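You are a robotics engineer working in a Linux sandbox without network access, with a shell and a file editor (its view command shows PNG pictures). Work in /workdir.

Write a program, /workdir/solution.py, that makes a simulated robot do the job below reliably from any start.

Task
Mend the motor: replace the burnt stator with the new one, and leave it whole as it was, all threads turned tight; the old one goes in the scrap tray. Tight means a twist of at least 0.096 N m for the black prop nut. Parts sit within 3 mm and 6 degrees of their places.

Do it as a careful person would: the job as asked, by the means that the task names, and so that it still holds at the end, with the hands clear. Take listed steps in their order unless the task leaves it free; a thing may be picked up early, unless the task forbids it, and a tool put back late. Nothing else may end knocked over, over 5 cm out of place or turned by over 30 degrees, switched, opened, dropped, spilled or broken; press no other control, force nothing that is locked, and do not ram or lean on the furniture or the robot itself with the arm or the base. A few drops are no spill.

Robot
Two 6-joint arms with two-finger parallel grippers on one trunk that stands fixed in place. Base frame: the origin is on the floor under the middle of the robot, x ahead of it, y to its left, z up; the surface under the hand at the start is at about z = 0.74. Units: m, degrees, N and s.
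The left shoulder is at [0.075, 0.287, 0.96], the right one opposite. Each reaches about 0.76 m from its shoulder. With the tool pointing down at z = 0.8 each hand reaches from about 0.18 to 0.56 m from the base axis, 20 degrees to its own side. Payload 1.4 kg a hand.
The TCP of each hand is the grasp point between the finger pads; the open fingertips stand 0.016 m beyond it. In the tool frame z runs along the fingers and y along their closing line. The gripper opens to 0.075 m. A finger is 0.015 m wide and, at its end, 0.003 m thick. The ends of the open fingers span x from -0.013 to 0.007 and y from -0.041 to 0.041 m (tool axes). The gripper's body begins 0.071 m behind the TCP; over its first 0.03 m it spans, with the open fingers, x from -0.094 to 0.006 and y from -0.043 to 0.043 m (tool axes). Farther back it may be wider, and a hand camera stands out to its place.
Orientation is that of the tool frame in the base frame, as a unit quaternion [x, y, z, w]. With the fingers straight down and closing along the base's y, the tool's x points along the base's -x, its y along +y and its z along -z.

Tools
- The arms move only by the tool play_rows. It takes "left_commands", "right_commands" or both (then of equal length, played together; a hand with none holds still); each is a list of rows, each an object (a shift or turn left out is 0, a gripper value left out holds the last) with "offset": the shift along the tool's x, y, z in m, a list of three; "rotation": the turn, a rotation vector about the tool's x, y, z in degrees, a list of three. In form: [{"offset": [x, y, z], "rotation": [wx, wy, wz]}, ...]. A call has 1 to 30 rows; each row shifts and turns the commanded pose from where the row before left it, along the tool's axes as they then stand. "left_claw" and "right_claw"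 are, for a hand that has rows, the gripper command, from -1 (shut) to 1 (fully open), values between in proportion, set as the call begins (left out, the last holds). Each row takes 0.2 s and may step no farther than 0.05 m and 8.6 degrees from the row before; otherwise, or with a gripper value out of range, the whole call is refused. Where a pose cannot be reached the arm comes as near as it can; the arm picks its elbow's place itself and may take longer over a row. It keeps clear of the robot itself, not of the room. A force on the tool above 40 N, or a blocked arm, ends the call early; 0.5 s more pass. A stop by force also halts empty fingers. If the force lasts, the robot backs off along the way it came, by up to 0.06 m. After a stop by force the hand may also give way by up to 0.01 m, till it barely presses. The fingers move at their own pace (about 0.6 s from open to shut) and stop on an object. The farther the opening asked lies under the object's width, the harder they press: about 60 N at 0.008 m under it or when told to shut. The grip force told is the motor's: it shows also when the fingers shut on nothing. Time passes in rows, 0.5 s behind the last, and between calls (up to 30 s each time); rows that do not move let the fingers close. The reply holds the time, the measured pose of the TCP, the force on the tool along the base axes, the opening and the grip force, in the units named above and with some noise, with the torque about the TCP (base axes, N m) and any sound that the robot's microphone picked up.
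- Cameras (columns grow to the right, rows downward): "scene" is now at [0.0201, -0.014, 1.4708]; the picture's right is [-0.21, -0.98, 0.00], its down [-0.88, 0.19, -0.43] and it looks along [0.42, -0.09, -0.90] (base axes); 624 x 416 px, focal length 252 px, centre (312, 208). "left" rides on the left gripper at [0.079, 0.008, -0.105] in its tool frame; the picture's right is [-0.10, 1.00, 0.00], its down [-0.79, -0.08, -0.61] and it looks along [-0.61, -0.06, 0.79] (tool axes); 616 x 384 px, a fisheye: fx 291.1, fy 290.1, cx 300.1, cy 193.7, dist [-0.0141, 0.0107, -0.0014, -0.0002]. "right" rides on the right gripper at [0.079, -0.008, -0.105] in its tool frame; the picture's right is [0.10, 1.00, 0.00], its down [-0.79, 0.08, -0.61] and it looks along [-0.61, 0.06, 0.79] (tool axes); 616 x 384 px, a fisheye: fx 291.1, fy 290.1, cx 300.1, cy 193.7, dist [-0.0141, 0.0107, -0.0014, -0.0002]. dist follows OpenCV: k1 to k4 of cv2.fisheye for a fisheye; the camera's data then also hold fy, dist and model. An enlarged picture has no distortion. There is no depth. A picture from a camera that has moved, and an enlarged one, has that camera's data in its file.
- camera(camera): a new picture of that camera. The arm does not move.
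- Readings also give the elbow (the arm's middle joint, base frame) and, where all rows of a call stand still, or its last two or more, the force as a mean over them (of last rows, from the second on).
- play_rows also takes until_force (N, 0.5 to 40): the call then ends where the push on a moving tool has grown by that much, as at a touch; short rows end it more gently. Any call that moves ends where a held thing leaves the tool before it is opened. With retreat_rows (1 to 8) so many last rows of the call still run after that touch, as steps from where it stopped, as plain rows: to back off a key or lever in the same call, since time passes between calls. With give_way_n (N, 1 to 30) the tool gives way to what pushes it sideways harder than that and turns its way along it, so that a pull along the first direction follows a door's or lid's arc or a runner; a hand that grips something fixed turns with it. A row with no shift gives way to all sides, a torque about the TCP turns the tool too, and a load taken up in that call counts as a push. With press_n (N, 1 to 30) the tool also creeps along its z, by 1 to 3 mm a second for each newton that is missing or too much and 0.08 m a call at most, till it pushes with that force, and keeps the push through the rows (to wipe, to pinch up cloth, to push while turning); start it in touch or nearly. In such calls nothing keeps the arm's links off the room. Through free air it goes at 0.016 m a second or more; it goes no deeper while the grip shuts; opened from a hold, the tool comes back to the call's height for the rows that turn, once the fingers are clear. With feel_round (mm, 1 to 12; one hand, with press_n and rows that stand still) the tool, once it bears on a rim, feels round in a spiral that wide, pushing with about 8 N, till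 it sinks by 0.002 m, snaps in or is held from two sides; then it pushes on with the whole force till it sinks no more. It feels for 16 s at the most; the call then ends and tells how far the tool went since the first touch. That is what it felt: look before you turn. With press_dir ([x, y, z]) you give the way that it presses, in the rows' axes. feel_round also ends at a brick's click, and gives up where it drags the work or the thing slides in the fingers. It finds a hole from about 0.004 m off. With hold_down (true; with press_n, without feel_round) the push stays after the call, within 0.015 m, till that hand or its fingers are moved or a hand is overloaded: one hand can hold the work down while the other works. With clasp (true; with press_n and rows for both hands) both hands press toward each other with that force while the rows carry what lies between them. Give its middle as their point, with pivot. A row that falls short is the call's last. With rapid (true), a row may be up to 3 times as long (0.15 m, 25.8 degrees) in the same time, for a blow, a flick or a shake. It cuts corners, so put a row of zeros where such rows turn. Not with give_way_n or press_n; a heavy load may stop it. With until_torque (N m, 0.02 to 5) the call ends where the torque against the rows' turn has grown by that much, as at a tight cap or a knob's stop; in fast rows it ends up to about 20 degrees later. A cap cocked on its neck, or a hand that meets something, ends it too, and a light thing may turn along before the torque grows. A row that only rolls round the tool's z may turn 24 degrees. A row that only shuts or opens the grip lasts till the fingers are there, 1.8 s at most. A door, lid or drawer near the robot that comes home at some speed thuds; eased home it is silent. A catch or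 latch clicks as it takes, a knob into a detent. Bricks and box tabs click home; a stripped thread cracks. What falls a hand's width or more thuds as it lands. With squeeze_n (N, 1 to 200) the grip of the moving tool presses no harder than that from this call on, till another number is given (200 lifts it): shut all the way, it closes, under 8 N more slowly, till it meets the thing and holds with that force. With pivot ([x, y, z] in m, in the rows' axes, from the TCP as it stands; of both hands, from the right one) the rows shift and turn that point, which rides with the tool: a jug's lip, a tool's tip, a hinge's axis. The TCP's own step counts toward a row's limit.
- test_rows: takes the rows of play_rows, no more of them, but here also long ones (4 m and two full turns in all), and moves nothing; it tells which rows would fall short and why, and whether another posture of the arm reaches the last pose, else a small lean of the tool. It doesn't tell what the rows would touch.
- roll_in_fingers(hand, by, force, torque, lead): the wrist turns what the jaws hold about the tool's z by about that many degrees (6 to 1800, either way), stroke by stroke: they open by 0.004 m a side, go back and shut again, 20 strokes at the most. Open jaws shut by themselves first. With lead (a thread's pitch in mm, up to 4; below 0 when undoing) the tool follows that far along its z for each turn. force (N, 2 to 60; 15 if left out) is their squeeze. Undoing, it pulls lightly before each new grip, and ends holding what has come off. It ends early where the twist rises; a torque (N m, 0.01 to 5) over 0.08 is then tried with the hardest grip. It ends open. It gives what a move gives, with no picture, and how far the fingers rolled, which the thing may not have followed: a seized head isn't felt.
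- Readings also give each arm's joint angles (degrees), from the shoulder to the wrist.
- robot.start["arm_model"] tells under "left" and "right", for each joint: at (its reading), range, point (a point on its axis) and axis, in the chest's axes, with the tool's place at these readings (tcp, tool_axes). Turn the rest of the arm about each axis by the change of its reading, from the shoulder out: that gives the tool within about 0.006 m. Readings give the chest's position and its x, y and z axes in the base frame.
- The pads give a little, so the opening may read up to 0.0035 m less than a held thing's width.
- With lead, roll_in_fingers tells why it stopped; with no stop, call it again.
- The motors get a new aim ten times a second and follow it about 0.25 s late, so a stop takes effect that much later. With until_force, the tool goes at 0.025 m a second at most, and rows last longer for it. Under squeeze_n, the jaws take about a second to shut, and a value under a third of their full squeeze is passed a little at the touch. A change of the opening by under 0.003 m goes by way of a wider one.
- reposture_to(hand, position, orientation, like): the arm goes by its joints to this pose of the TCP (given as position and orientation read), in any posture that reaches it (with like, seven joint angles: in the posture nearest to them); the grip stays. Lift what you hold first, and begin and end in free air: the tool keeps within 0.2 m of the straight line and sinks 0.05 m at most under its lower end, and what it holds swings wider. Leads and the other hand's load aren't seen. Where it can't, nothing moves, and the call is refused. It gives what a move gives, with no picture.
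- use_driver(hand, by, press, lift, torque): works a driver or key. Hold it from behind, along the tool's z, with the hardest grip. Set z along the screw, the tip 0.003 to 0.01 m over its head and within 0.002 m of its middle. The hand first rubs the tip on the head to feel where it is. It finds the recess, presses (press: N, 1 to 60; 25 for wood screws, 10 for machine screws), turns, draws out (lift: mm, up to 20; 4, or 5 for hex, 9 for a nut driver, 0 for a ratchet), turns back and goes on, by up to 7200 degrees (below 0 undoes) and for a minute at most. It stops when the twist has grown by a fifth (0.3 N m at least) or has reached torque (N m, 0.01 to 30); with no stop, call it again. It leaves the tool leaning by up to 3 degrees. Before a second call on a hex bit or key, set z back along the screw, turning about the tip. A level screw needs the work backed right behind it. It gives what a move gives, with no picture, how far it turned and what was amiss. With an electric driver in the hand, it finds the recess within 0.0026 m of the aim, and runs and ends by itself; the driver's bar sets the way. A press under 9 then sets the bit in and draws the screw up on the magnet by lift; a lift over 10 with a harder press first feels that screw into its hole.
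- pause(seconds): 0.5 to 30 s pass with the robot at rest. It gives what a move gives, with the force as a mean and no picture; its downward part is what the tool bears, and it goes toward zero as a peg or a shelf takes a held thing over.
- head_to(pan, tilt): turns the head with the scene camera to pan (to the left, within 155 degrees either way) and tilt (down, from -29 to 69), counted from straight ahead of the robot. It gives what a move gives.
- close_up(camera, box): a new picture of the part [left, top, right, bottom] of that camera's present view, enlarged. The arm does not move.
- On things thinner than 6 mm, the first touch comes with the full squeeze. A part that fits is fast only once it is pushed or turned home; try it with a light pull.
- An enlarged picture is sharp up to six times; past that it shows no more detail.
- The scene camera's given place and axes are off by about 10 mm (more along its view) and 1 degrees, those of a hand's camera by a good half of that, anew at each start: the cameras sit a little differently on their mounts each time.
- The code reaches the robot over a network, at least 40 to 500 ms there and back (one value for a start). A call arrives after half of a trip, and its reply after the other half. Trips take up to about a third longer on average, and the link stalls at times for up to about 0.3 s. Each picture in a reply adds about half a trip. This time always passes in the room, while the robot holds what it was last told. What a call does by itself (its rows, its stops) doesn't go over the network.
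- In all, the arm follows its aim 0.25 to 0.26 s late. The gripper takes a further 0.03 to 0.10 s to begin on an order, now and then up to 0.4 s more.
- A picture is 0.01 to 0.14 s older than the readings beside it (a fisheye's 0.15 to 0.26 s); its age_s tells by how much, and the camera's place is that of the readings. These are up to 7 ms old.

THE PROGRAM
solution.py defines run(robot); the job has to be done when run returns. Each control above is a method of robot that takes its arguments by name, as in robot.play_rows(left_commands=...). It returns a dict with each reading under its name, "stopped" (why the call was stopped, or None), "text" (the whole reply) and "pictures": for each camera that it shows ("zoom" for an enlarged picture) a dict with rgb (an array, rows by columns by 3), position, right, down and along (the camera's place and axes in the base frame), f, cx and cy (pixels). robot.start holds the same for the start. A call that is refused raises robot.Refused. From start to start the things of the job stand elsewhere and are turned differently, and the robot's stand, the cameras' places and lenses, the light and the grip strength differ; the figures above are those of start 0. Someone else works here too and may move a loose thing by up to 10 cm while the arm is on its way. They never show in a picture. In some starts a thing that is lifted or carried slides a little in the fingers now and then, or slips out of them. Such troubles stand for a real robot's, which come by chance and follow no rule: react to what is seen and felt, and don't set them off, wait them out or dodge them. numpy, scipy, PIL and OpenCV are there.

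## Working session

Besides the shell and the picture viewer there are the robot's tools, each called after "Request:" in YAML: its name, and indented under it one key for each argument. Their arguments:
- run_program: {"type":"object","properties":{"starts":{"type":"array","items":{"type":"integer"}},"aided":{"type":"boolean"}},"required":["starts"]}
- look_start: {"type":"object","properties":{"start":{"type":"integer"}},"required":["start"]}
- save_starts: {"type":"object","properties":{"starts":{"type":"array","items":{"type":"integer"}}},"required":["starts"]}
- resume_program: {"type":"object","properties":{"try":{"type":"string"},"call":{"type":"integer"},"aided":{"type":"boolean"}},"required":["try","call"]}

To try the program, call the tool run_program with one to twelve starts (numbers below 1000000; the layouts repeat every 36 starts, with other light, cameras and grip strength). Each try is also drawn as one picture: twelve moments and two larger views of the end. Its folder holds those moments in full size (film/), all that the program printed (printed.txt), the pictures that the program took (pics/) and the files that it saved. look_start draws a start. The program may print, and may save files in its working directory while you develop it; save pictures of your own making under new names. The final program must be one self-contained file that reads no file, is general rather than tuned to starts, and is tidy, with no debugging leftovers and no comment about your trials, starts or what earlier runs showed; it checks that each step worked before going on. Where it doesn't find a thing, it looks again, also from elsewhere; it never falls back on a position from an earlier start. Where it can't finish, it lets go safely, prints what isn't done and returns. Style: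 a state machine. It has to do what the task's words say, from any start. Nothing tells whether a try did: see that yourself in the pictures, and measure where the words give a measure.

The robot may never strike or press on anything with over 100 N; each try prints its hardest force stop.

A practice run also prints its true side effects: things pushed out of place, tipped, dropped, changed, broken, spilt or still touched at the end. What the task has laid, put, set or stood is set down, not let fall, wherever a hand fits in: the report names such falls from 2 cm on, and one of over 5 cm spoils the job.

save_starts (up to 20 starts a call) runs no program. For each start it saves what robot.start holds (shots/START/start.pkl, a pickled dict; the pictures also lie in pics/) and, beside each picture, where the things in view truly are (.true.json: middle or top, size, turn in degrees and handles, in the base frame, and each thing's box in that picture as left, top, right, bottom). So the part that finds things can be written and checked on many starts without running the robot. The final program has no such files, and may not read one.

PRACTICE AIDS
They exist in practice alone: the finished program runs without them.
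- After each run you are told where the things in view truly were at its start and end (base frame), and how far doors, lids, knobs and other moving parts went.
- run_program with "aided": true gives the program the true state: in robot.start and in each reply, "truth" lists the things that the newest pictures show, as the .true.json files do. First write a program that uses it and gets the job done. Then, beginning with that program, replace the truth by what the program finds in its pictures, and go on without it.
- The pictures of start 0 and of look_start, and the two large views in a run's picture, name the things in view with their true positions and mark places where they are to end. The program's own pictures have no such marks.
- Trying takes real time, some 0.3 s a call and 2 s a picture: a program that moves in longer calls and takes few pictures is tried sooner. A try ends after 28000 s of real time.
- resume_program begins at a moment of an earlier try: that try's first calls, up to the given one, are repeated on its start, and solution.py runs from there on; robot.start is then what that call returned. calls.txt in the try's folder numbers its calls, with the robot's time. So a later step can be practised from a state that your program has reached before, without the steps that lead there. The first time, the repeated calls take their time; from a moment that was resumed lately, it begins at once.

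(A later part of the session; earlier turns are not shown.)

Request:
run_program:
  starts: [200,201,202,203,204,205,206,207,208,209,210,211]

```text
start 200: the program ran to its end; ended at 1123 s after 705 calls; force stops 0; side effects: none; picture: runs/063_start200/film.png
truly, at the start (base frame, m): motor test stand middle [0.44, -0.105, 0.798], turned -139.0 degrees; stator middle [0.277, -0.204, 0.748], turned -43.0 degrees; motor bell middle [0.44, -0.105, 0.805], turned -139.0 degrees; long propeller middle [0.44, -0.105, 0.821], turned -49.0 degrees; orange collar middle [0.44, -0.105, 0.83], turned -139.0 degrees; black prop nut middle [0.44, -0.105, 0.841], turned -139.0 degrees; red spinner middle [0.44, -0.105, 0.858], turned -139.0 degrees; burnt stator middle [0.44, -0.105, 0.794], turned -139.0 degrees; scrap top [0.518, 0.055, 0.744], turned -135.0 degrees; scrap tray middle [0.518, 0.055, 0.752], turned -135.0 degrees; motor leaflet middle [0.576, -0.347, 0.873], turned -114.0 degrees; red motor arm middle [0.304, -0.505, 0.76], turned -45.0 degrees
truly, at the end (base frame, m): motor test stand middle [0.44, -0.105, 0.798], turned -139.0 degrees; stator middle [0.44, -0.106, 0.794], turned -19.0 degrees; motor bell middle [0.44, -0.106, 0.805], turned -140.0 degrees; long propeller middle [0.441, -0.105, 0.821], turned -49.0 degrees; orange collar middle [0.44, -0.105, 0.83], turned -154.0 degrees; black prop nut middle [0.44, -0.105, 0.841], turned -36.0 degrees; red spinner middle [0.44, -0.105, 0.858], turned -142.0 degrees; burnt stator middle [0.511, 0.047, 0.752], turned -135.0 degrees; scrap top [0.518, 0.055, 0.744], turned -135.0 degrees; red motor arm middle [0.304, -0.505, 0.76], turned -45.0 degrees; silver motor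 arm middle [0.261, -0.549, 0.76], turned -45.0 degrees; silver motor arm middle [0.217, -0.593, 0.76], turned -45.0 degrees; red motor arm middle [0.173, -0.637, 0.76], turned -45.0 degrees; blue flight controller middle [0.403, -0.612, 0.744], turned -135.0 degrees; motor leaflet middle [0.576, -0.347, 0.873], turned -114.0 degrees; green canopy middle [0.354, -0.676, 0.75], turned -135.0 degrees
pick_up: the collar is no longer in the fingers
The motor is mended, and the burnt stator lies in the scrap tray.

start 201: the program ran to its end; ended at 1229 s after 714 calls; force stops 0; side effects: none; picture: runs/063_start201/film.png
truly, at the start (base frame, m): motor test stand middle [0.419, -0.088, 0.798], turned 168.0 degrees; stator middle [0.325, -0.215, 0.748], turned -110.0 degrees; motor bell middle [0.419, -0.088, 0.805], turned 168.0 degrees; long propeller middle [0.419, -0.088, 0.821], turned -102.0 degrees; orange collar middle [0.419, -0.088, 0.83], turned 168.0 degrees; black prop nut middle [0.419, -0.088, 0.841], turned 168.0 degrees; red spinner middle [0.419, -0.088, 0.858], turned 168.0 degrees; burnt stator middle [0.419, -0.088, 0.794], turned 168.0 degrees; scrap top [0.554, 0.019, 0.744], turned -135.0 degrees; motor leaflet middle [0.595, -0.287, 0.873], turned -137.0 degrees; scrap tray middle [0.554, 0.019, 0.752], turned -135.0 degrees
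truly, at the end (base frame, m): motor test stand middle [0.419, -0.088, 0.798], turned 168.0 degrees; stator middle [0.419, -0.088, 0.794], turned -132.0 degrees; motor bell middle [0.419, -0.088, 0.805], turned 168.0 degrees; long propeller middle [0.419, -0.088, 0.821], turned -102.0 degrees; orange collar middle [0.419, -0.088, 0.83], turned 168.0 degrees; black prop nut middle [0.419, -0.088, 0.841], turned -127.0 degrees; red spinner middle [0.419, -0.088, 0.858], turned 169.0 degrees; burnt stator middle [0.547, 0.013, 0.752], turned 165.0 degrees; scrap top [0.554, 0.019, 0.744], turned -135.0 degrees; red motor arm middle [0.34, -0.54, 0.76], turned -45.0 degrees; silver motor arm middle [0.296, -0.584, 0.76], turned -45.0 degrees; silver motor arm middle [0.252, -0.628, 0.76], turned -45.0 degrees; red motor arm middle [0.208, -0.672, 0.76], turned -45.0 degrees; blue flight controller middle [0.439, -0.648, 0.744], turned -135.0 degrees; motor leaflet middle [0.595, -0.287, 0.873], turned -137.0 degrees; green canopy middle [0.389, -0.711, 0.75], turned -135.0 degrees
The motor is mended, and the burnt stator lies in the scrap tray.

start 202: the program ran to its end; ended at 1441 s after 751 calls; force stops 0; side effects: none; picture: runs/063_start202/film.png
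truly, at the start (base frame, m): motor test stand middle [0.482, -0.08, 0.798], turned -111.0 degrees; stator middle [0.388, 0.042, 0.748], turned -158.0 degrees; motor bell middle [0.482, -0.08, 0.805], turned -111.0 degrees; long propeller middle [0.482, -0.08, 0.821], turned -21.0 degrees; orange collar middle [0.482, -0.08, 0.83], turned -111.0 degrees; black prop nut middle [0.482, -0.08, 0.841], turned -111.0 degrees; red spinner middle [0.482, -0.08, 0.858], turned -111.0 degrees; burnt stator middle [0.482, -0.08, 0.794], turned -111.0 degrees; scrap top [0.624, 0.161, 0.744], turned -135.0 degrees; red motor arm middle [0.41, -0.399, 0.76], turned -45.0 degrees; motor leaflet middle [0.656, -0.217, 0.873], turned -135.0 degrees; silver motor arm middle [0.367, -0.443, 0.76], turned -45.0 degrees; silver motor arm middle [0.323, -0.487, 0.76], turned -45.0 degrees
truly, at the end (base frame, m): motor test stand middle [0.482, -0.08, 0.798], turned -112.0 degrees; stator middle [0.482, -0.081, 0.794], turned -172.0 degrees; motor bell middle [0.482, -0.08, 0.805], turned -111.0 degrees; long propeller middle [0.482, -0.08, 0.821], turned -22.0 degrees; orange collar middle [0.482, -0.08, 0.83], turned -114.0 degrees; black prop nut middle [0.482, -0.08, 0.841], turned -14.0 degrees; red spinner middle [0.482, -0.08, 0.858], turned -111.0 degrees; burnt stator middle [0.62, 0.159, 0.752], turned -30.0 degrees; scrap top [0.625, 0.161, 0.744], turned -135.0 degrees; silver motor arm middle [0.323, -0.487, 0.76], turned -45.0 degrees; red motor arm middle [0.279, -0.531, 0.76], turned -45.0 degrees; silver motor arm middle [0.367, -0.443, 0.76], turned -45.0 degrees; red motor arm middle [0.41, -0.399, 0.76], turned -45.0 degrees; green canopy middle [0.46, -0.57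, 0.75], turned -135.0 degrees; green power board middle [0.4, -0.63, 0.748], turned -135.0 degrees; carbon frame middle [0.183, -0.703, 0.766], turned -135.0 degrees
tighten: the right arm stopped: the pose is out of reach
The motor is mended, and the burnt stator lies in the scrap tray.

start 203: the program ran to its end; ended at 1084 s after 666 calls; force stops 0; side effects: none; picture: runs/063_start203/film.png
truly, at the start (base frame, m): motor test stand middle [0.349, -0.085, 0.798], turned -97.0 degrees; stator middle [0.467, -0.148, 0.748], turned -104.0 degrees; motor bell middle [0.349, -0.085, 0.805], turned -97.0 degrees; long propeller middle [0.349, -0.085, 0.821], turned -7.0 degrees; orange collar middle [0.349, -0.085, 0.83], turned -97.0 degrees; black prop nut middle [0.349, -0.085, 0.841], turned -97.0 degrees; red spinner middle [0.349, -0.085, 0.858], turned -97.0 degrees; burnt stator middle [0.349, -0.085, 0.794], turned -97.0 degrees; scrap top [0.483, 0.019, 0.744], turned -135.0 degrees; motor leaflet middle [0.54, -0.311, 0.873], turned -128.0 degrees; scrap tray middle [0.483, 0.019, 0.752], turned -135.0 degrees
truly, at the end (base frame, m): motor test stand middle [0.349, -0.085, 0.798], turned -97.0 degrees; stator middle [0.349, -0.085, 0.794], turned -7.0 degrees; motor bell middle [0.349, -0.085, 0.805], turned -97.0 degrees; long propeller middle [0.349, -0.085, 0.821], turned -7.0 degrees; orange collar middle [0.349, -0.085, 0.83], turned -97.0 degrees; black prop nut middle [0.349, -0.085, 0.841], turned 8.0 degrees; red spinner middle [0.349, -0.085, 0.858], turned -94.0 degrees; burnt stator middle [0.482, 0.017, 0.752], turned -105.0 degrees; scrap top [0.483, 0.019, 0.744], turned -135.0 degrees; red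 motor arm middle [0.269, -0.54, 0.76], turned -45.0 degrees; silver motor arm middle [0.225, -0.584, 0.76], turned -45.0 degrees; silver motor arm middle [0.181, -0.628, 0.76], turned -45.0 degrees; motor leaflet middle [0.54, -0.311, 0.873], turned -128.0 degrees; red motor arm middle [0.138, -0.672, 0.76], turned -45.0 degrees; blue flight controller middle [0.368, -0.648, 0.744], turned -135.0 degrees; green canopy middle [0.318, -0.711, 0.75], turned -135.0 degrees
lay_down: the spinner is no longer in the fingers
The motor is mended, and the burnt stator lies in the scrap tray.

start 204: the program ran to its end; ended at 1367 s after 721 calls; force stops 0; side effects: none; picture: runs/063_start204/film.png
truly, at the start (base frame, m): motor test stand middle [0.4, -0.145, 0.798], turned -115.0 degrees; stator middle [0.235, -0.132, 0.748], turned 54.0 degrees; motor bell middle [0.4, -0.145, 0.805], turned -115.0 degrees; long propeller middle [0.4, -0.145, 0.821], turned -25.0 degrees; orange collar middle [0.4, -0.145, 0.83], turned -115.0 degrees; black prop nut middle [0.4, -0.145, 0.841], turned -115.0 degrees; red spinner middle [0.4, -0.145, 0.858], turned -115.0 degrees; burnt stator middle [0.4, -0.145, 0.794], turned -115.0 degrees; scrap top [0.483, 0.019, 0.744], turned -135.0 degrees; scrap tray middle [0.483, 0.019, 0.752], turned -135.0 degrees; motor leaflet middle [0.615, -0.303, 0.873], turned -134.0 degrees; red motor arm middle [0.269, -0.54, 0.76], turned -45.0 degrees; silver motor arm middle [0.225, -0.584, 0.76], turned -45.0 degrees
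truly, at the end (base frame, m): motor test stand middle [0.4, -0.145, 0.798], turned -115.0 degrees; stator middle [0.4, -0.145, 0.794], turned 34.0 degrees; motor bell middle [0.401, -0.145, 0.805], turned -115.0 degrees; long propeller middle [0.401, -0.145, 0.821], turned -25.0 degrees; orange collar middle [0.4, -0.145, 0.83], turned -116.0 degrees; black prop nut middle [0.4, -0.145, 0.841], turned -20.0 degrees; red spinner middle [0.4, -0.145, 0.858], turned -114.0 degrees; burnt stator middle [0.481, 0.018, 0.752], turned -105.0 degrees; scrap top [0.483, 0.019, 0.744], turned -135.0 degrees; red motor arm middle [0.269, -0.54, 0.76], turned -45.0 degrees; silver motor arm middle [0.225, -0.584, 0.76], turned -45.0 degrees; silver motor arm middle [0.181, -0.628, 0.76], turned -45.0 degrees; red motor arm middle [0.138, -0.672, 0.76], turned -45.0 degrees; blue flight controller middle [0.368, -0.648, 0.744], turned -135.0 degrees; green canopy middle [0.318, -0.711, 0.75], turned -135.0 degrees; scrap tray middle [0.483, 0.019, 0.752], turned -135.0 degrees
put_on: the new stator is no longer in the fingers
look_at_shaft: the new stator doesn't show where it was
put_on: the bell is no longer in the fingers
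The motor is mended, and the burnt stator lies in the scrap tray.

start 205: the program ran to its end; ended at 1171 s after 670 calls; force stops 0; side effects: none; picture: runs/063_start205/film.png
truly, at the start (base frame, m): motor test stand middle [0.407, 0.06, 0.798], turned -74.0 degrees; stator middle [0.369, 0.311, 0.748], turned -113.0 degrees; motor bell middle [0.407, 0.06, 0.805], turned -74.0 degrees; long propeller middle [0.407, 0.06, 0.821], turned 16.0 degrees; black prop nut middle [0.407, 0.06, 0.841], turned -74.0 degrees; red spinner middle [0.407, 0.06, 0.858], turned -74.0 degrees; burnt stator middle [0.407, 0.06, 0.794], turned -74.0 degrees; scrap top [0.225, 0.181, 0.744], turned -141.0 degrees; scrap tray middle [0.225, 0.181, 0.752], turned -141.0 degrees; motor leaflet middle [0.647, 0.209, 0.873], turned -107.0 degrees; red motor arm middle [0.522, -0.192, 0.76], turned 0.0 degrees; silver motor arm middle [0.522, -0.254, 0.76], turned 0.0 degrees
truly, at the end (base frame, m): motor test stand middle [0.407, 0.06, 0.798], turned -74.0 degrees; stator middle [0.407, 0.061, 0.794], turned 166.0 degrees; motor bell middle [0.407, 0.061, 0.805], turned -74.0 degrees; long propeller middle [0.407, 0.06, 0.821], turned 15.0 degrees; orange collar middle [0.407, 0.06, 0.83], turned -75.0 degrees; black prop nut middle [0.407, 0.06, 0.841], turned 17.0 degrees; red spinner middle [0.407, 0.06, 0.858], turned -73.0 degrees; burnt stator middle [0.219, 0.189, 0.752], turned 9.0 degrees; scrap top [0.225, 0.181, 0.744], turned -140.0 degrees; scrap tray middle [0.225, 0.181, 0.752], turned -140.0 degrees; red motor arm middle [0.522, -0.378, 0.76], turned 0.0 degrees; silver motor arm middle [0.522, -0.316, 0.76], turned 0.0 degrees
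The motor is mended, and the burnt stator lies in the scrap tray.

start 206: the program ran to its end; ended at 1443 s after 749 calls; force stops 0; side effects: none; picture: runs/063_start206/film.png
truly, at the start (base frame, m): motor test stand middle [0.394, -0.062, 0.798], turned 178.0 degrees; stator middle [0.272, -0.119, 0.748], turned -82.0 degrees; motor bell middle [0.394, -0.062, 0.805], turned 178.0 degrees; long propeller middle [0.394, -0.062, 0.821], turned -92.0 degrees; black prop nut middle [0.394, -0.062, 0.841], turned 178.0 degrees; red spinner middle [0.394, -0.062, 0.858], turned 178.0 degrees; burnt stator middle [0.394, -0.062, 0.794], turned 178.0 degrees; scrap top [0.518, 0.055, 0.744], turned -135.0 degrees; motor leaflet middle [0.579, -0.235, 0.873], turned -143.0 degrees; scrap tray middle [0.518, 0.055, 0.752], turned -135.0 degrees; red motor arm middle [0.304, -0.505, 0.76], turned -45.0 degrees
truly, at the end (base frame, m): motor test stand middle [0.395, -0.063, 0.798], turned 178.0 degrees; stator middle [0.394, -0.063, 0.794], turned -152.0 degrees; motor bell middle [0.395, -0.063, 0.805], turned 179.0 degrees; long propeller middle [0.395, -0.063, 0.821], turned -92.0 degrees; orange collar middle [0.395, -0.063, 0.83], turned 178.0 degrees; black prop nut middle [0.395, -0.063, 0.841], turned -128.0 degrees; red spinner middle [0.395, -0.063, 0.858], turned 178.0 degrees; burnt stator middle [0.511, 0.048, 0.752], turned 165.0 degrees; scrap top [0.519, 0.055, 0.744], turned -135.0 degrees; red motor arm middle [0.304, -0.505, 0.76], turned -45.0 degrees; silver motor arm middle [0.261, -0.549, 0.76], turned -45.0 degrees; silver motor arm middle [0.217, -0.593, 0.76], turned -45.0 degrees; red motor arm middle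 [0.173, -0.637, 0.76], turned -45.0 degrees; blue flight controller middle [0.403, -0.612, 0.744], turned -135.0 degrees; green canopy middle [0.354, -0.676, 0.75], turned -135.0 degrees; motor leaflet middle [0.579, -0.235, 0.873], turned -143.0 degrees
tighten: the right arm stopped: the pose is out of reach
The motor is mended, and the burnt stator lies in the scrap tray.

start 207: the program ran to its end; ended at 1242 s after 671 calls; force stops 0; side effects: none; picture: runs/063_start207/film.png
truly, at the start (base frame, m): motor test stand middle [0.433, -0.272, 0.798], turned -142.0 degrees; stator middle [0.272, -0.223, 0.748], turned 97.0 degrees; motor bell middle [0.433, -0.272, 0.805], turned -142.0 degrees; long propeller middle [0.433, -0.272, 0.821], turned -52.0 degrees; orange collar middle [0.433, -0.272, 0.83], turned -142.0 degrees; black prop nut middle [0.433, -0.272, 0.841], turned -142.0 degrees; red spinner middle [0.433, -0.272, 0.858], turned -142.0 degrees; burnt stator middle [0.433, -0.272, 0.794], turned -142.0 degrees; scrap top [0.518, -0.105, 0.744], turned -92.0 degrees; red motor arm middle [0.34, -0.54, 0.76], turned -45.0 degrees; silver motor arm middle [0.296, -0.584, 0.76], turned -45.0 degrees; scrap tray middle [0.518, -0.105, 0.752], turned -92.0 degrees; silver motor arm middle [0.252, -0.628, 0.76], turned -45.0 degrees
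truly, at the end (base frame, m): motor test stand middle [0.433, -0.273, 0.798], turned -141.0 degrees; stator middle [0.433, -0.273, 0.794], turned 9.0 degrees; motor bell middle [0.433, -0.273, 0.805], turned -141.0 degrees; long propeller middle [0.433, -0.273, 0.821], turned -51.0 degrees; orange collar middle [0.433, -0.273, 0.83], turned -139.0 degrees; black prop nut middle [0.433, -0.273, 0.841], turned -157.0 degrees; red spinner middle [0.433, -0.273, 0.858], turned -142.0 degrees; burnt stator middle [0.515, -0.104, 0.752], turned -151.0 degrees; scrap top [0.518, -0.105, 0.744], turned -92.0 degrees; red motor arm middle [0.34, -0.54, 0.76], turned -45.0 degrees; silver motor arm middle [0.296, -0.584, 0.76], turned -45.0 degrees; silver motor arm middle [0.252, -0.628, 0.76], turned -45.0 degrees; red motor arm middle [0.208, -0.672, 0.76], turned -45.0 degrees; blue flight controller middle [0.439, -0.648, 0.744], turned -135.0 degrees
The motor is mended, and the burnt stator lies in the scrap tray.

start 208: the program ran to its end; ended at 1137 s after 717 calls; force stops 0; side effects: none; picture: runs/063_start208/film.png
truly, at the start (base frame, m): motor test stand middle [0.45, -0.143, 0.798], turned -105.0 degrees; stator middle [0.544, -0.016, 0.748], turned -62.0 degrees; motor bell middle [0.45, -0.143, 0.805], turned -105.0 degrees; long propeller middle [0.45, -0.143, 0.821], turned -15.0 degrees; orange collar middle [0.45, -0.143, 0.83], turned -105.0 degrees; black prop nut middle [0.45, -0.143, 0.841], turned -105.0 degrees; red spinner middle [0.45, -0.143, 0.858], turned -105.0 degrees; burnt stator middle [0.45, -0.143, 0.794], turned -105.0 degrees; scrap top [0.589, 0.125, 0.744], turned -135.0 degrees; red motor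 arm middle [0.375, -0.434, 0.76], turned -45.0 degrees; silver motor arm middle [0.331, -0.478, 0.76], turned -45.0 degrees; motor leaflet middle [0.634, -0.271, 0.873], turned -143.0 degrees; silver motor arm middle [0.287, -0.522, 0.76], turned -45.0 degrees; scrap tray middle [0.589, 0.125, 0.752], turned -135.0 degrees; red motor arm middle [0.244, -0.566, 0.76], turned -45.0 degrees; blue flight controller middle [0.474, -0.542, 0.744], turned -135.0 degrees
truly, at the end (base frame, m): motor test stand middle [0.451, -0.143, 0.798], turned -105.0 degrees; stator middle [0.451, -0.143, 0.794], turned -105.0 degrees; motor bell middle [0.451, -0.143, 0.805], turned -105.0 degrees; long propeller middle [0.451, -0.143, 0.821], turned -15.0 degrees; orange collar middle [0.451, -0.143, 0.83], turned -105.0 degrees; black prop nut middle [0.451, -0.143, 0.841], turned -16.0 degrees; red spinner middle [0.451, -0.143, 0.858], turned -107.0 degrees; burnt stator middle [0.589, 0.123, 0.752], turned 30.0 degrees; scrap top [0.589, 0.125, 0.744], turned -135.0 degrees; silver motor arm middle [0.331, -0.478, 0.76], turned -45.0 degrees; silver motor arm middle [0.287, -0.522, 0.76], turned -45.0 degrees; red motor arm middle [0.375, -0.434, 0.76], turned -45.0 degrees; red motor arm middle [0.244, -0.566, 0.76], turned -45.0 degrees; green canopy middle [0.424, -0.605, 0.75], turned -135.0 degrees; blue flight controller middle [0.474, -0.542, 0.744], turned -135.0 degrees; green power board middle [0.364, -0.665, 0.748], turned -135.0 degrees
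The motor is mended, and the burnt stator lies in the scrap tray.

start 209: the program ran to its end; ended at 1396 s after 753 calls; force stops 0; side effects: none; picture: runs/063_start209/film.png
truly, at the start (base frame, m): motor test stand middle [0.377, 0.022, 0.798], turned -157.0 degrees; stator middle [0.22, -0.09, 0.748], turned -84.0 degrees; motor bell middle [0.377, 0.022, 0.805], turned -157.0 degrees; long propeller middle [0.377, 0.022, 0.821], turned -67.0 degrees; orange collar middle [0.377, 0.022, 0.83], turned -157.0 degrees; black prop nut middle [0.377, 0.022, 0.841], turned -157.0 degrees; red spinner middle [0.377, 0.022, 0.858], turned -157.0 degrees; burnt stator middle [0.377, 0.022, 0.794], turned -157.0 degrees; scrap top [0.518, 0.125, 0.744], turned -135.0 degrees; scrap tray middle [0.518, 0.125, 0.752], turned -135.0 degrees; motor leaflet middle [0.645, -0.21, 0.873], turned -114.0 degrees; red motor arm middle [0.304, -0.434, 0.76], turned -45.0 degrees
truly, at the end (base frame, m): motor test stand middle [0.377, 0.022, 0.798], turned -157.0 degrees; stator middle [0.377, 0.022, 0.794], turned 113.0 degrees; motor bell middle [0.378, 0.022, 0.805], turned -157.0 degrees; long propeller middle [0.378, 0.022, 0.821], turned -67.0 degrees; orange collar middle [0.378, 0.022, 0.83], turned -154.0 degrees; black prop nut middle [0.377, 0.022, 0.841], turned -104.0 degrees; red spinner middle [0.377, 0.022, 0.858], turned -157.0 degrees; burnt stator middle [0.519, 0.128, 0.752], turned -165.0 degrees; scrap top [0.518, 0.125, 0.744], turned -135.0 degrees; silver motor arm middle [0.26, -0.478, 0.76], turned -45.0 degrees; red motor arm middle [0.304, -0.434, 0.76], turned -45.0 degrees; silver motor arm middle [0.217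, -0.522, 0.76], turned -45.0 degrees; red motor arm middle [0.173, -0.566, 0.76], turned -45.0 degrees; blue flight controller middle [0.403, -0.542, 0.744], turned -135.0 degrees; green canopy middle [0.354, -0.605, 0.75], turned -135.0 degrees; green power board middle [0.293, -0.665, 0.748], turned -135.0 degrees
pick_up: the spinner doesn't show where it was
The motor is mended, and the burnt stator lies in the scrap tray.

start 210: the program ran to its end; ended at 1202 s after 664 calls; force stops 0; side effects: none; picture: runs/063_start210/film.png
truly, at the start (base frame, m): motor test stand middle [0.393, -0.142, 0.798], turned -164.0 degrees; stator middle [0.224, -0.145, 0.748], turned -124.0 degrees; motor bell middle [0.393, -0.142, 0.805], turned -164.0 degrees; long propeller middle [0.393, -0.142, 0.821], turned -74.0 degrees; orange collar middle [0.393, -0.142, 0.83], turned -164.0 degrees; black prop nut middle [0.393, -0.142, 0.841], turned -164.0 degrees; red spinner middle [0.393, -0.142, 0.858], turned -164.0 degrees; burnt stator middle [0.393, -0.142, 0.794], turned -164.0 degrees; scrap top [0.483, 0.019, 0.744], turned -135.0 degrees; motor leaflet middle [0.505, -0.409, 0.873], turned -120.0 degrees; scrap tray middle [0.483, 0.019, 0.752], turned -135.0 degrees; red motor arm middle [0.269, -0.54, 0.76], turned -45.0 degrees; silver motor arm middle [0.225, -0.584, 0.76], turned -45.0 degrees
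truly, at the end (base frame, m): motor test stand middle [0.393, -0.142, 0.798], turned -164.0 degrees; stator middle [0.393, -0.142, 0.794], turned -73.0 degrees; motor bell middle [0.393, -0.142, 0.805], turned -163.0 degrees; long propeller middle [0.393, -0.142, 0.821], turned -73.0 degrees; orange collar middle [0.393, -0.142, 0.83], turned -162.0 degrees; black prop nut middle [0.393, -0.142, 0.841], turned -67.0 degrees; red spinner middle [0.393, -0.142, 0.858], turned -164.0 degrees; burnt stator middle [0.477, 0.011, 0.752], turned -135.0 degrees; scrap top [0.483, 0.019, 0.744], turned -135.0 degrees; red motor arm middle [0.269, -0.54, 0.76], turned -45.0 degrees; silver motor arm middle [0.225, -0.584, 0.76], turned -45.0 degrees; motor leaflet middle [0.505, -0.409, 0.873], turned -120.0 degrees; silver motor arm middle [0.181, -0.628, 0.76], turned -45.0 degrees; blue flight controller middle [0.368, -0.648, 0.744], turned -135.0 degrees; red motor arm middle [0.138, -0.672, 0.76], turned -45.0 degrees; green canopy middle [0.318, -0.711, 0.75], turned -135.0 degrees
The motor is mended, and the burnt stator lies in the scrap tray.

start 211: the program ran to its end; ended at 1442 s after 776 calls; force stops 0; side effects: none; picture: runs/063_start211/film.png
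truly, at the start (base frame, m): motor test stand middle [0.384, -0.109, 0.798], turned -139.0 degrees; stator middle [0.256, -0.047, 0.748], turned 43.0 degrees; motor bell middle [0.384, -0.109, 0.805], turned -139.0 degrees; long propeller middle [0.384, -0.109, 0.821], turned -49.0 degrees; orange collar middle [0.384, -0.109, 0.83], turned -139.0 degrees; black prop nut middle [0.384, -0.109, 0.841], turned -139.0 degrees; red spinner middle [0.384, -0.109, 0.858], turned -139.0 degrees; burnt stator middle [0.384, -0.109, 0.794], turned -139.0 degrees; scrap top [0.518, 0.125, 0.744], turned -135.0 degrees; motor leaflet middle [0.561, -0.251, 0.873], turned -121.0 degrees; red motor arm middle [0.304, -0.434, 0.76], turned -45.0 degrees; silver motor arm middle [0.261, -0.478, 0.76], turned -45.0 degrees; scrap tray middle [0.518, 0.125, 0.752], turned -135.0 degrees; silver motor arm middle [0.217, -0.522, 0.76], turned -45.0 degrees; blue flight controller middle [0.403, -0.542, 0.744], turned -135.0 degrees; red motor arm middle [0.173, -0.566, 0.76], turned -45.0 degrees
truly, at the end (base frame, m): motor test stand middle [0.384, -0.109, 0.798], turned -140.0 degrees; stator middle [0.384, -0.109, 0.794], turned -80.0 degrees; motor bell middle [0.384, -0.109, 0.805], turned -139.0 degrees; long propeller middle [0.384, -0.109, 0.821], turned -50.0 degrees; orange collar middle [0.383, -0.109, 0.83], turned -140.0 degrees; black prop nut middle [0.384, -0.109, 0.841], turned -58.0 degrees; red spinner middle [0.384, -0.109, 0.858], turned -143.0 degrees; burnt stator middle [0.517, 0.13, 0.752], turned -135.0 degrees; scrap top [0.518, 0.125, 0.744], turned -135.0 degrees; silver motor arm middle [0.261, -0.478, 0.76], turned -45.0 degrees; red motor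 arm middle [0.304, -0.434, 0.76], turned -45.0 degrees; silver motor arm middle [0.217, -0.522, 0.76], turned -45.0 degrees; red motor arm middle [0.173, -0.566, 0.76], turned -45.0 degrees; blue flight controller middle [0.403, -0.542, 0.744], turned -135.0 degrees; green canopy middle [0.354, -0.605, 0.75], turned -135.0 degrees; green power board middle [0.294, -0.665, 0.748], turned -135.0 degrees
lay_down: the spinner is no longer in the fingers
put_on: the new stator is no longer in the fingers
look_at_shaft: the new stator doesn't show where it was
pick_up: the new stator doesn't lie the way it seemed to
pick_up: the new stator is no longer in the fingers
The motor is mended, and the burnt stator lies in the scrap tray.
```

```bash
cd /workdir; cmp solution.py dev/final_v2.py && echo same; ls runs | tail -14; ls runs/063_start211; cat runs/063_start211/printed.txt; ls runs/063_start211/pics | wc -l
```

```text
same
062_start118
062_start154
063_start200
063_start201
063_start202
063_start203
063_start204
063_start205
063_start206
063_start207
063_start208
063_start209
063_start210
063_start211
calls.txt
film
film.png
pics
printed.txt
solution.py
lay_down: the spinner is no longer in the fingers
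put_on: the new stator is no longer in the fingers
look_at_shaft: the new stator doesn't show where it was
pick_up: the new stator doesn't lie the way it seemed to
pick_up: the new stator is no longer in the fingers
The motor is mended, and the burnt stator lies in the scrap tray.
322
```

View /workdir/runs/063_start211/film.png

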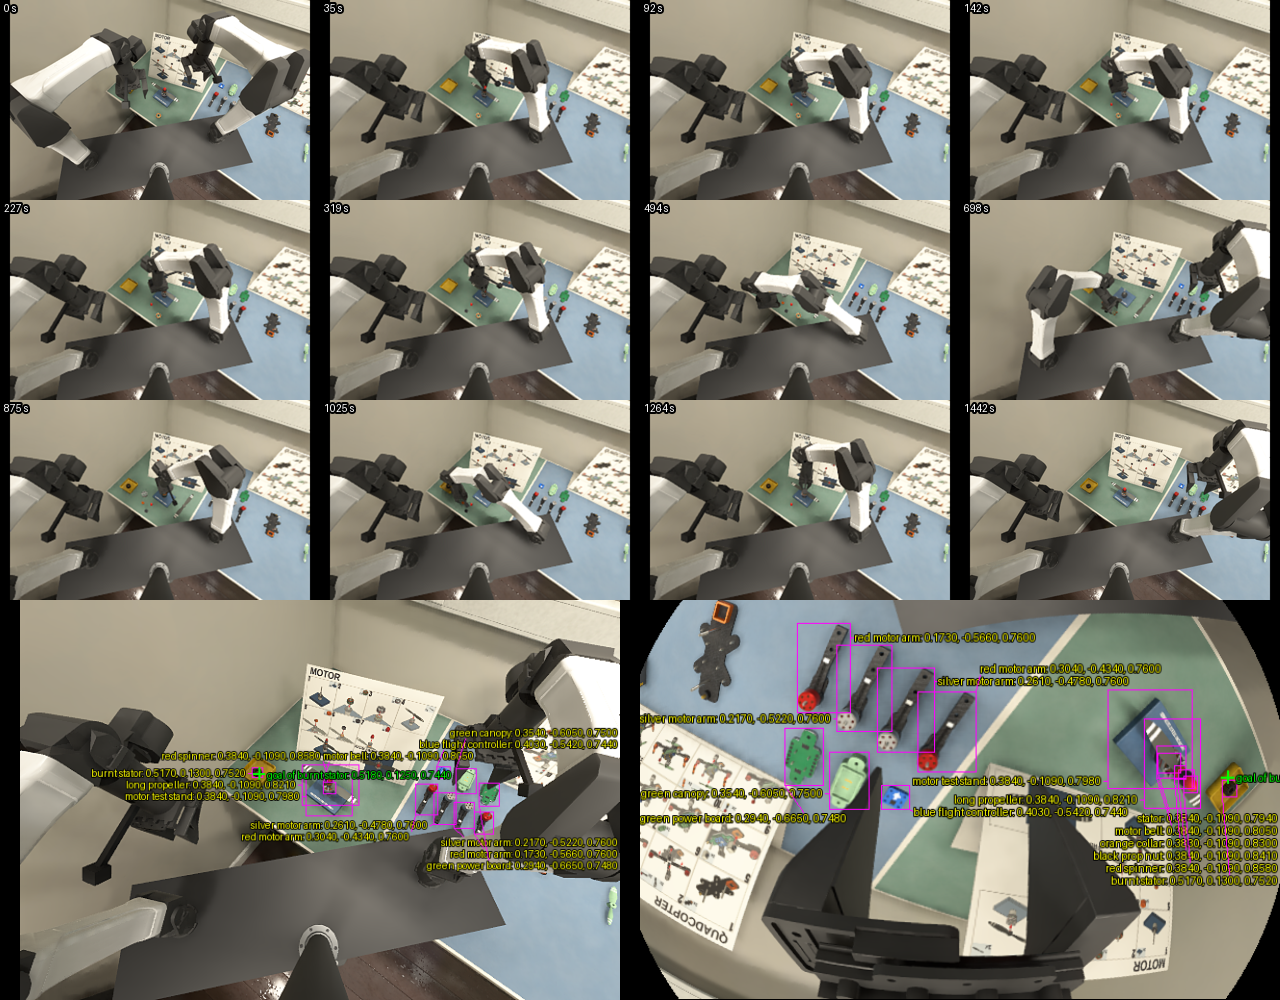

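View /workdir/runs/063_start204/film.png

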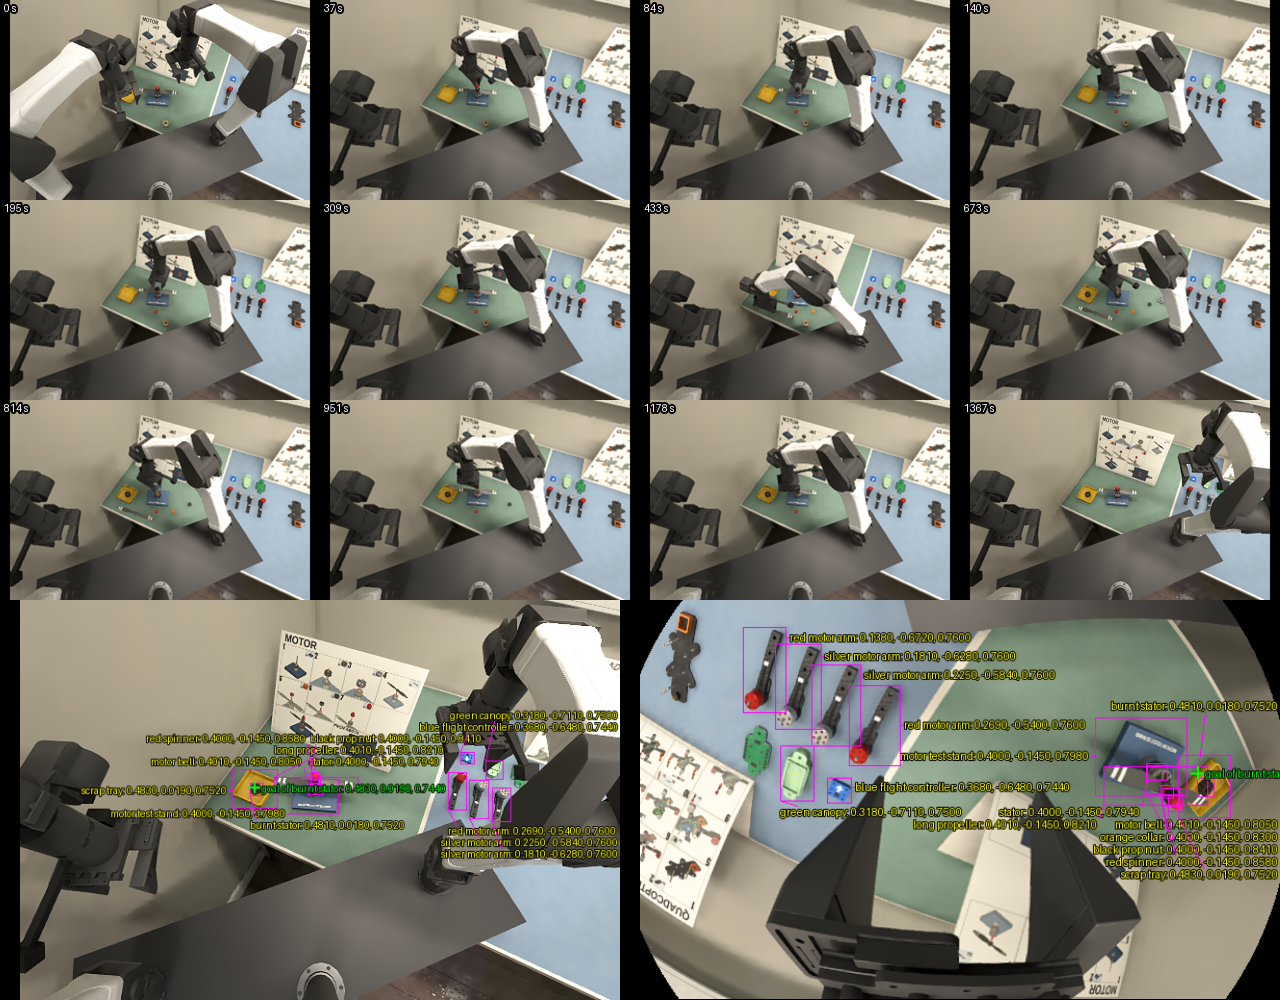

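View /workdir/runs/063_start202/film.png

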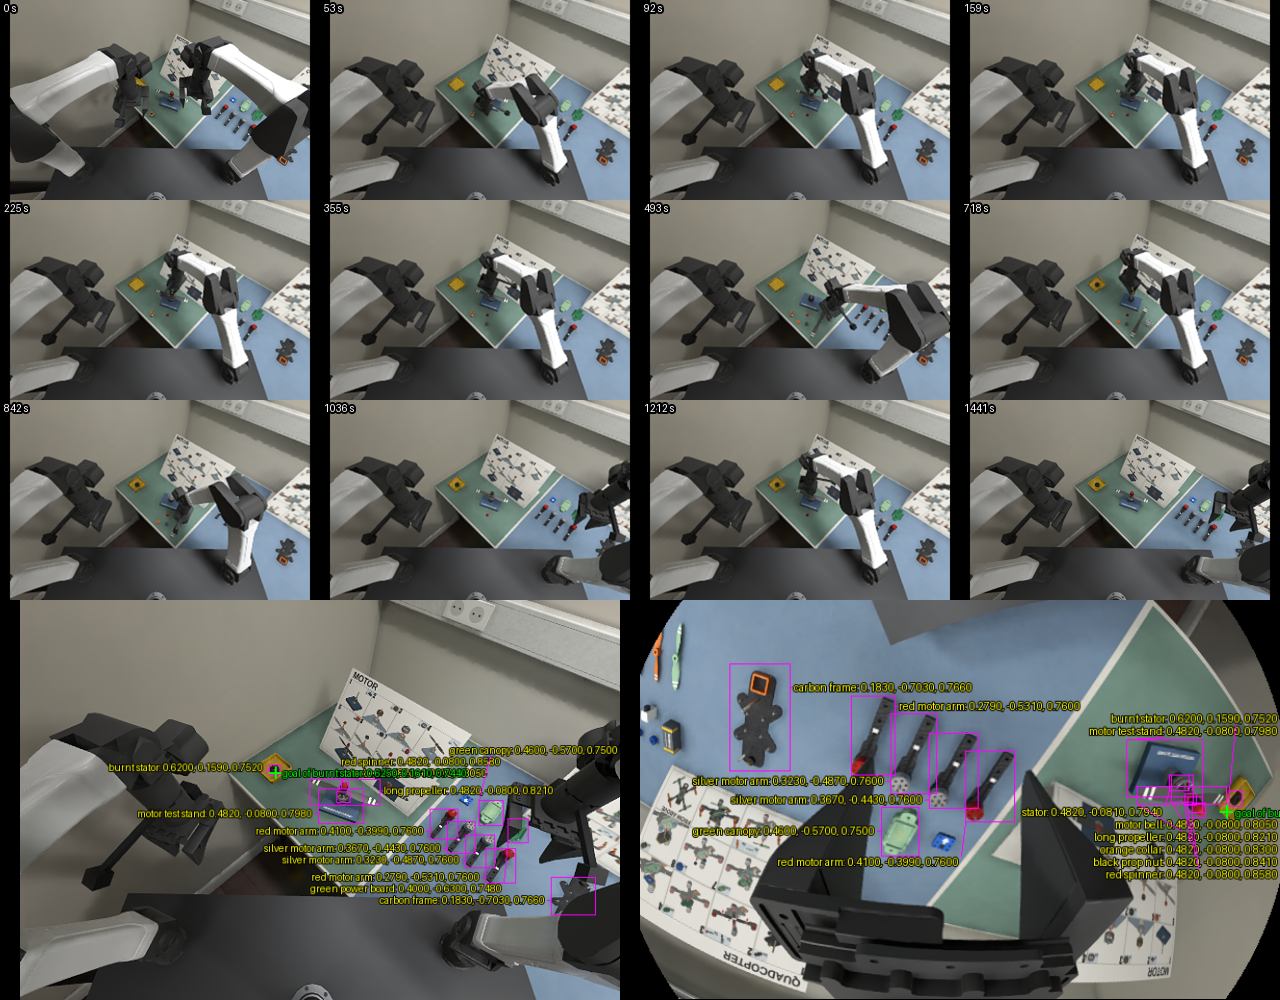

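```bash
cd /workdir; for d in runs/063_*; do echo "== $d"; cat $d/printed.txt; done; grep -n "def \|^class " solution.py | wc -l
```

```text
== runs/063_start200
pick_up: the collar is no longer in the fingers
The motor is mended, and the burnt stator lies in the scrap tray.
== runs/063_start201
The motor is mended, and the burnt stator lies in the scrap tray.
== runs/063_start202
tighten: the right arm stopped: the pose is out of reach
The motor is mended, and the burnt stator lies in the scrap tray.
== runs/063_start203
lay_down: the spinner is no longer in the fingers
The motor is mended, and the burnt stator lies in the scrap tray.
== runs/063_start204
put_on: the new stator is no longer in the fingers
look_at_shaft: the new stator doesn't show where it was
put_on: the bell is no longer in the fingers
The motor is mended, and the burnt stator lies in the scrap tray.
== runs/063_start205
The motor is mended, and the burnt stator lies in the scrap tray.
== runs/063_start206
tighten: the right arm stopped: the pose is out of reach
The motor is mended, and the burnt stator lies in the scrap tray.
== runs/063_start207
The motor is mended, and the burnt stator lies in the scrap tray.
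== runs/063_start208
The motor is mended, and the burnt stator lies in the scrap tray.
== runs/063_start209
pick_up: the spinner doesn't show where it was
The motor is mended, and the burnt stator lies in the scrap tray.
== runs/063_start210
The motor is mended, and the burnt stator lies in the scrap tray.
== runs/063_start211
lay_down: the spinner is no longer in the fingers
put_on: the new stator is no longer in the fingers
look_at_shaft: the new stator doesn't show where it was
pick_up: the new stator doesn't lie the way it seemed to
pick_up: the new stator is no longer in the fingers
The motor is mended, and the burnt stator lies in the scrap tray.
191
```

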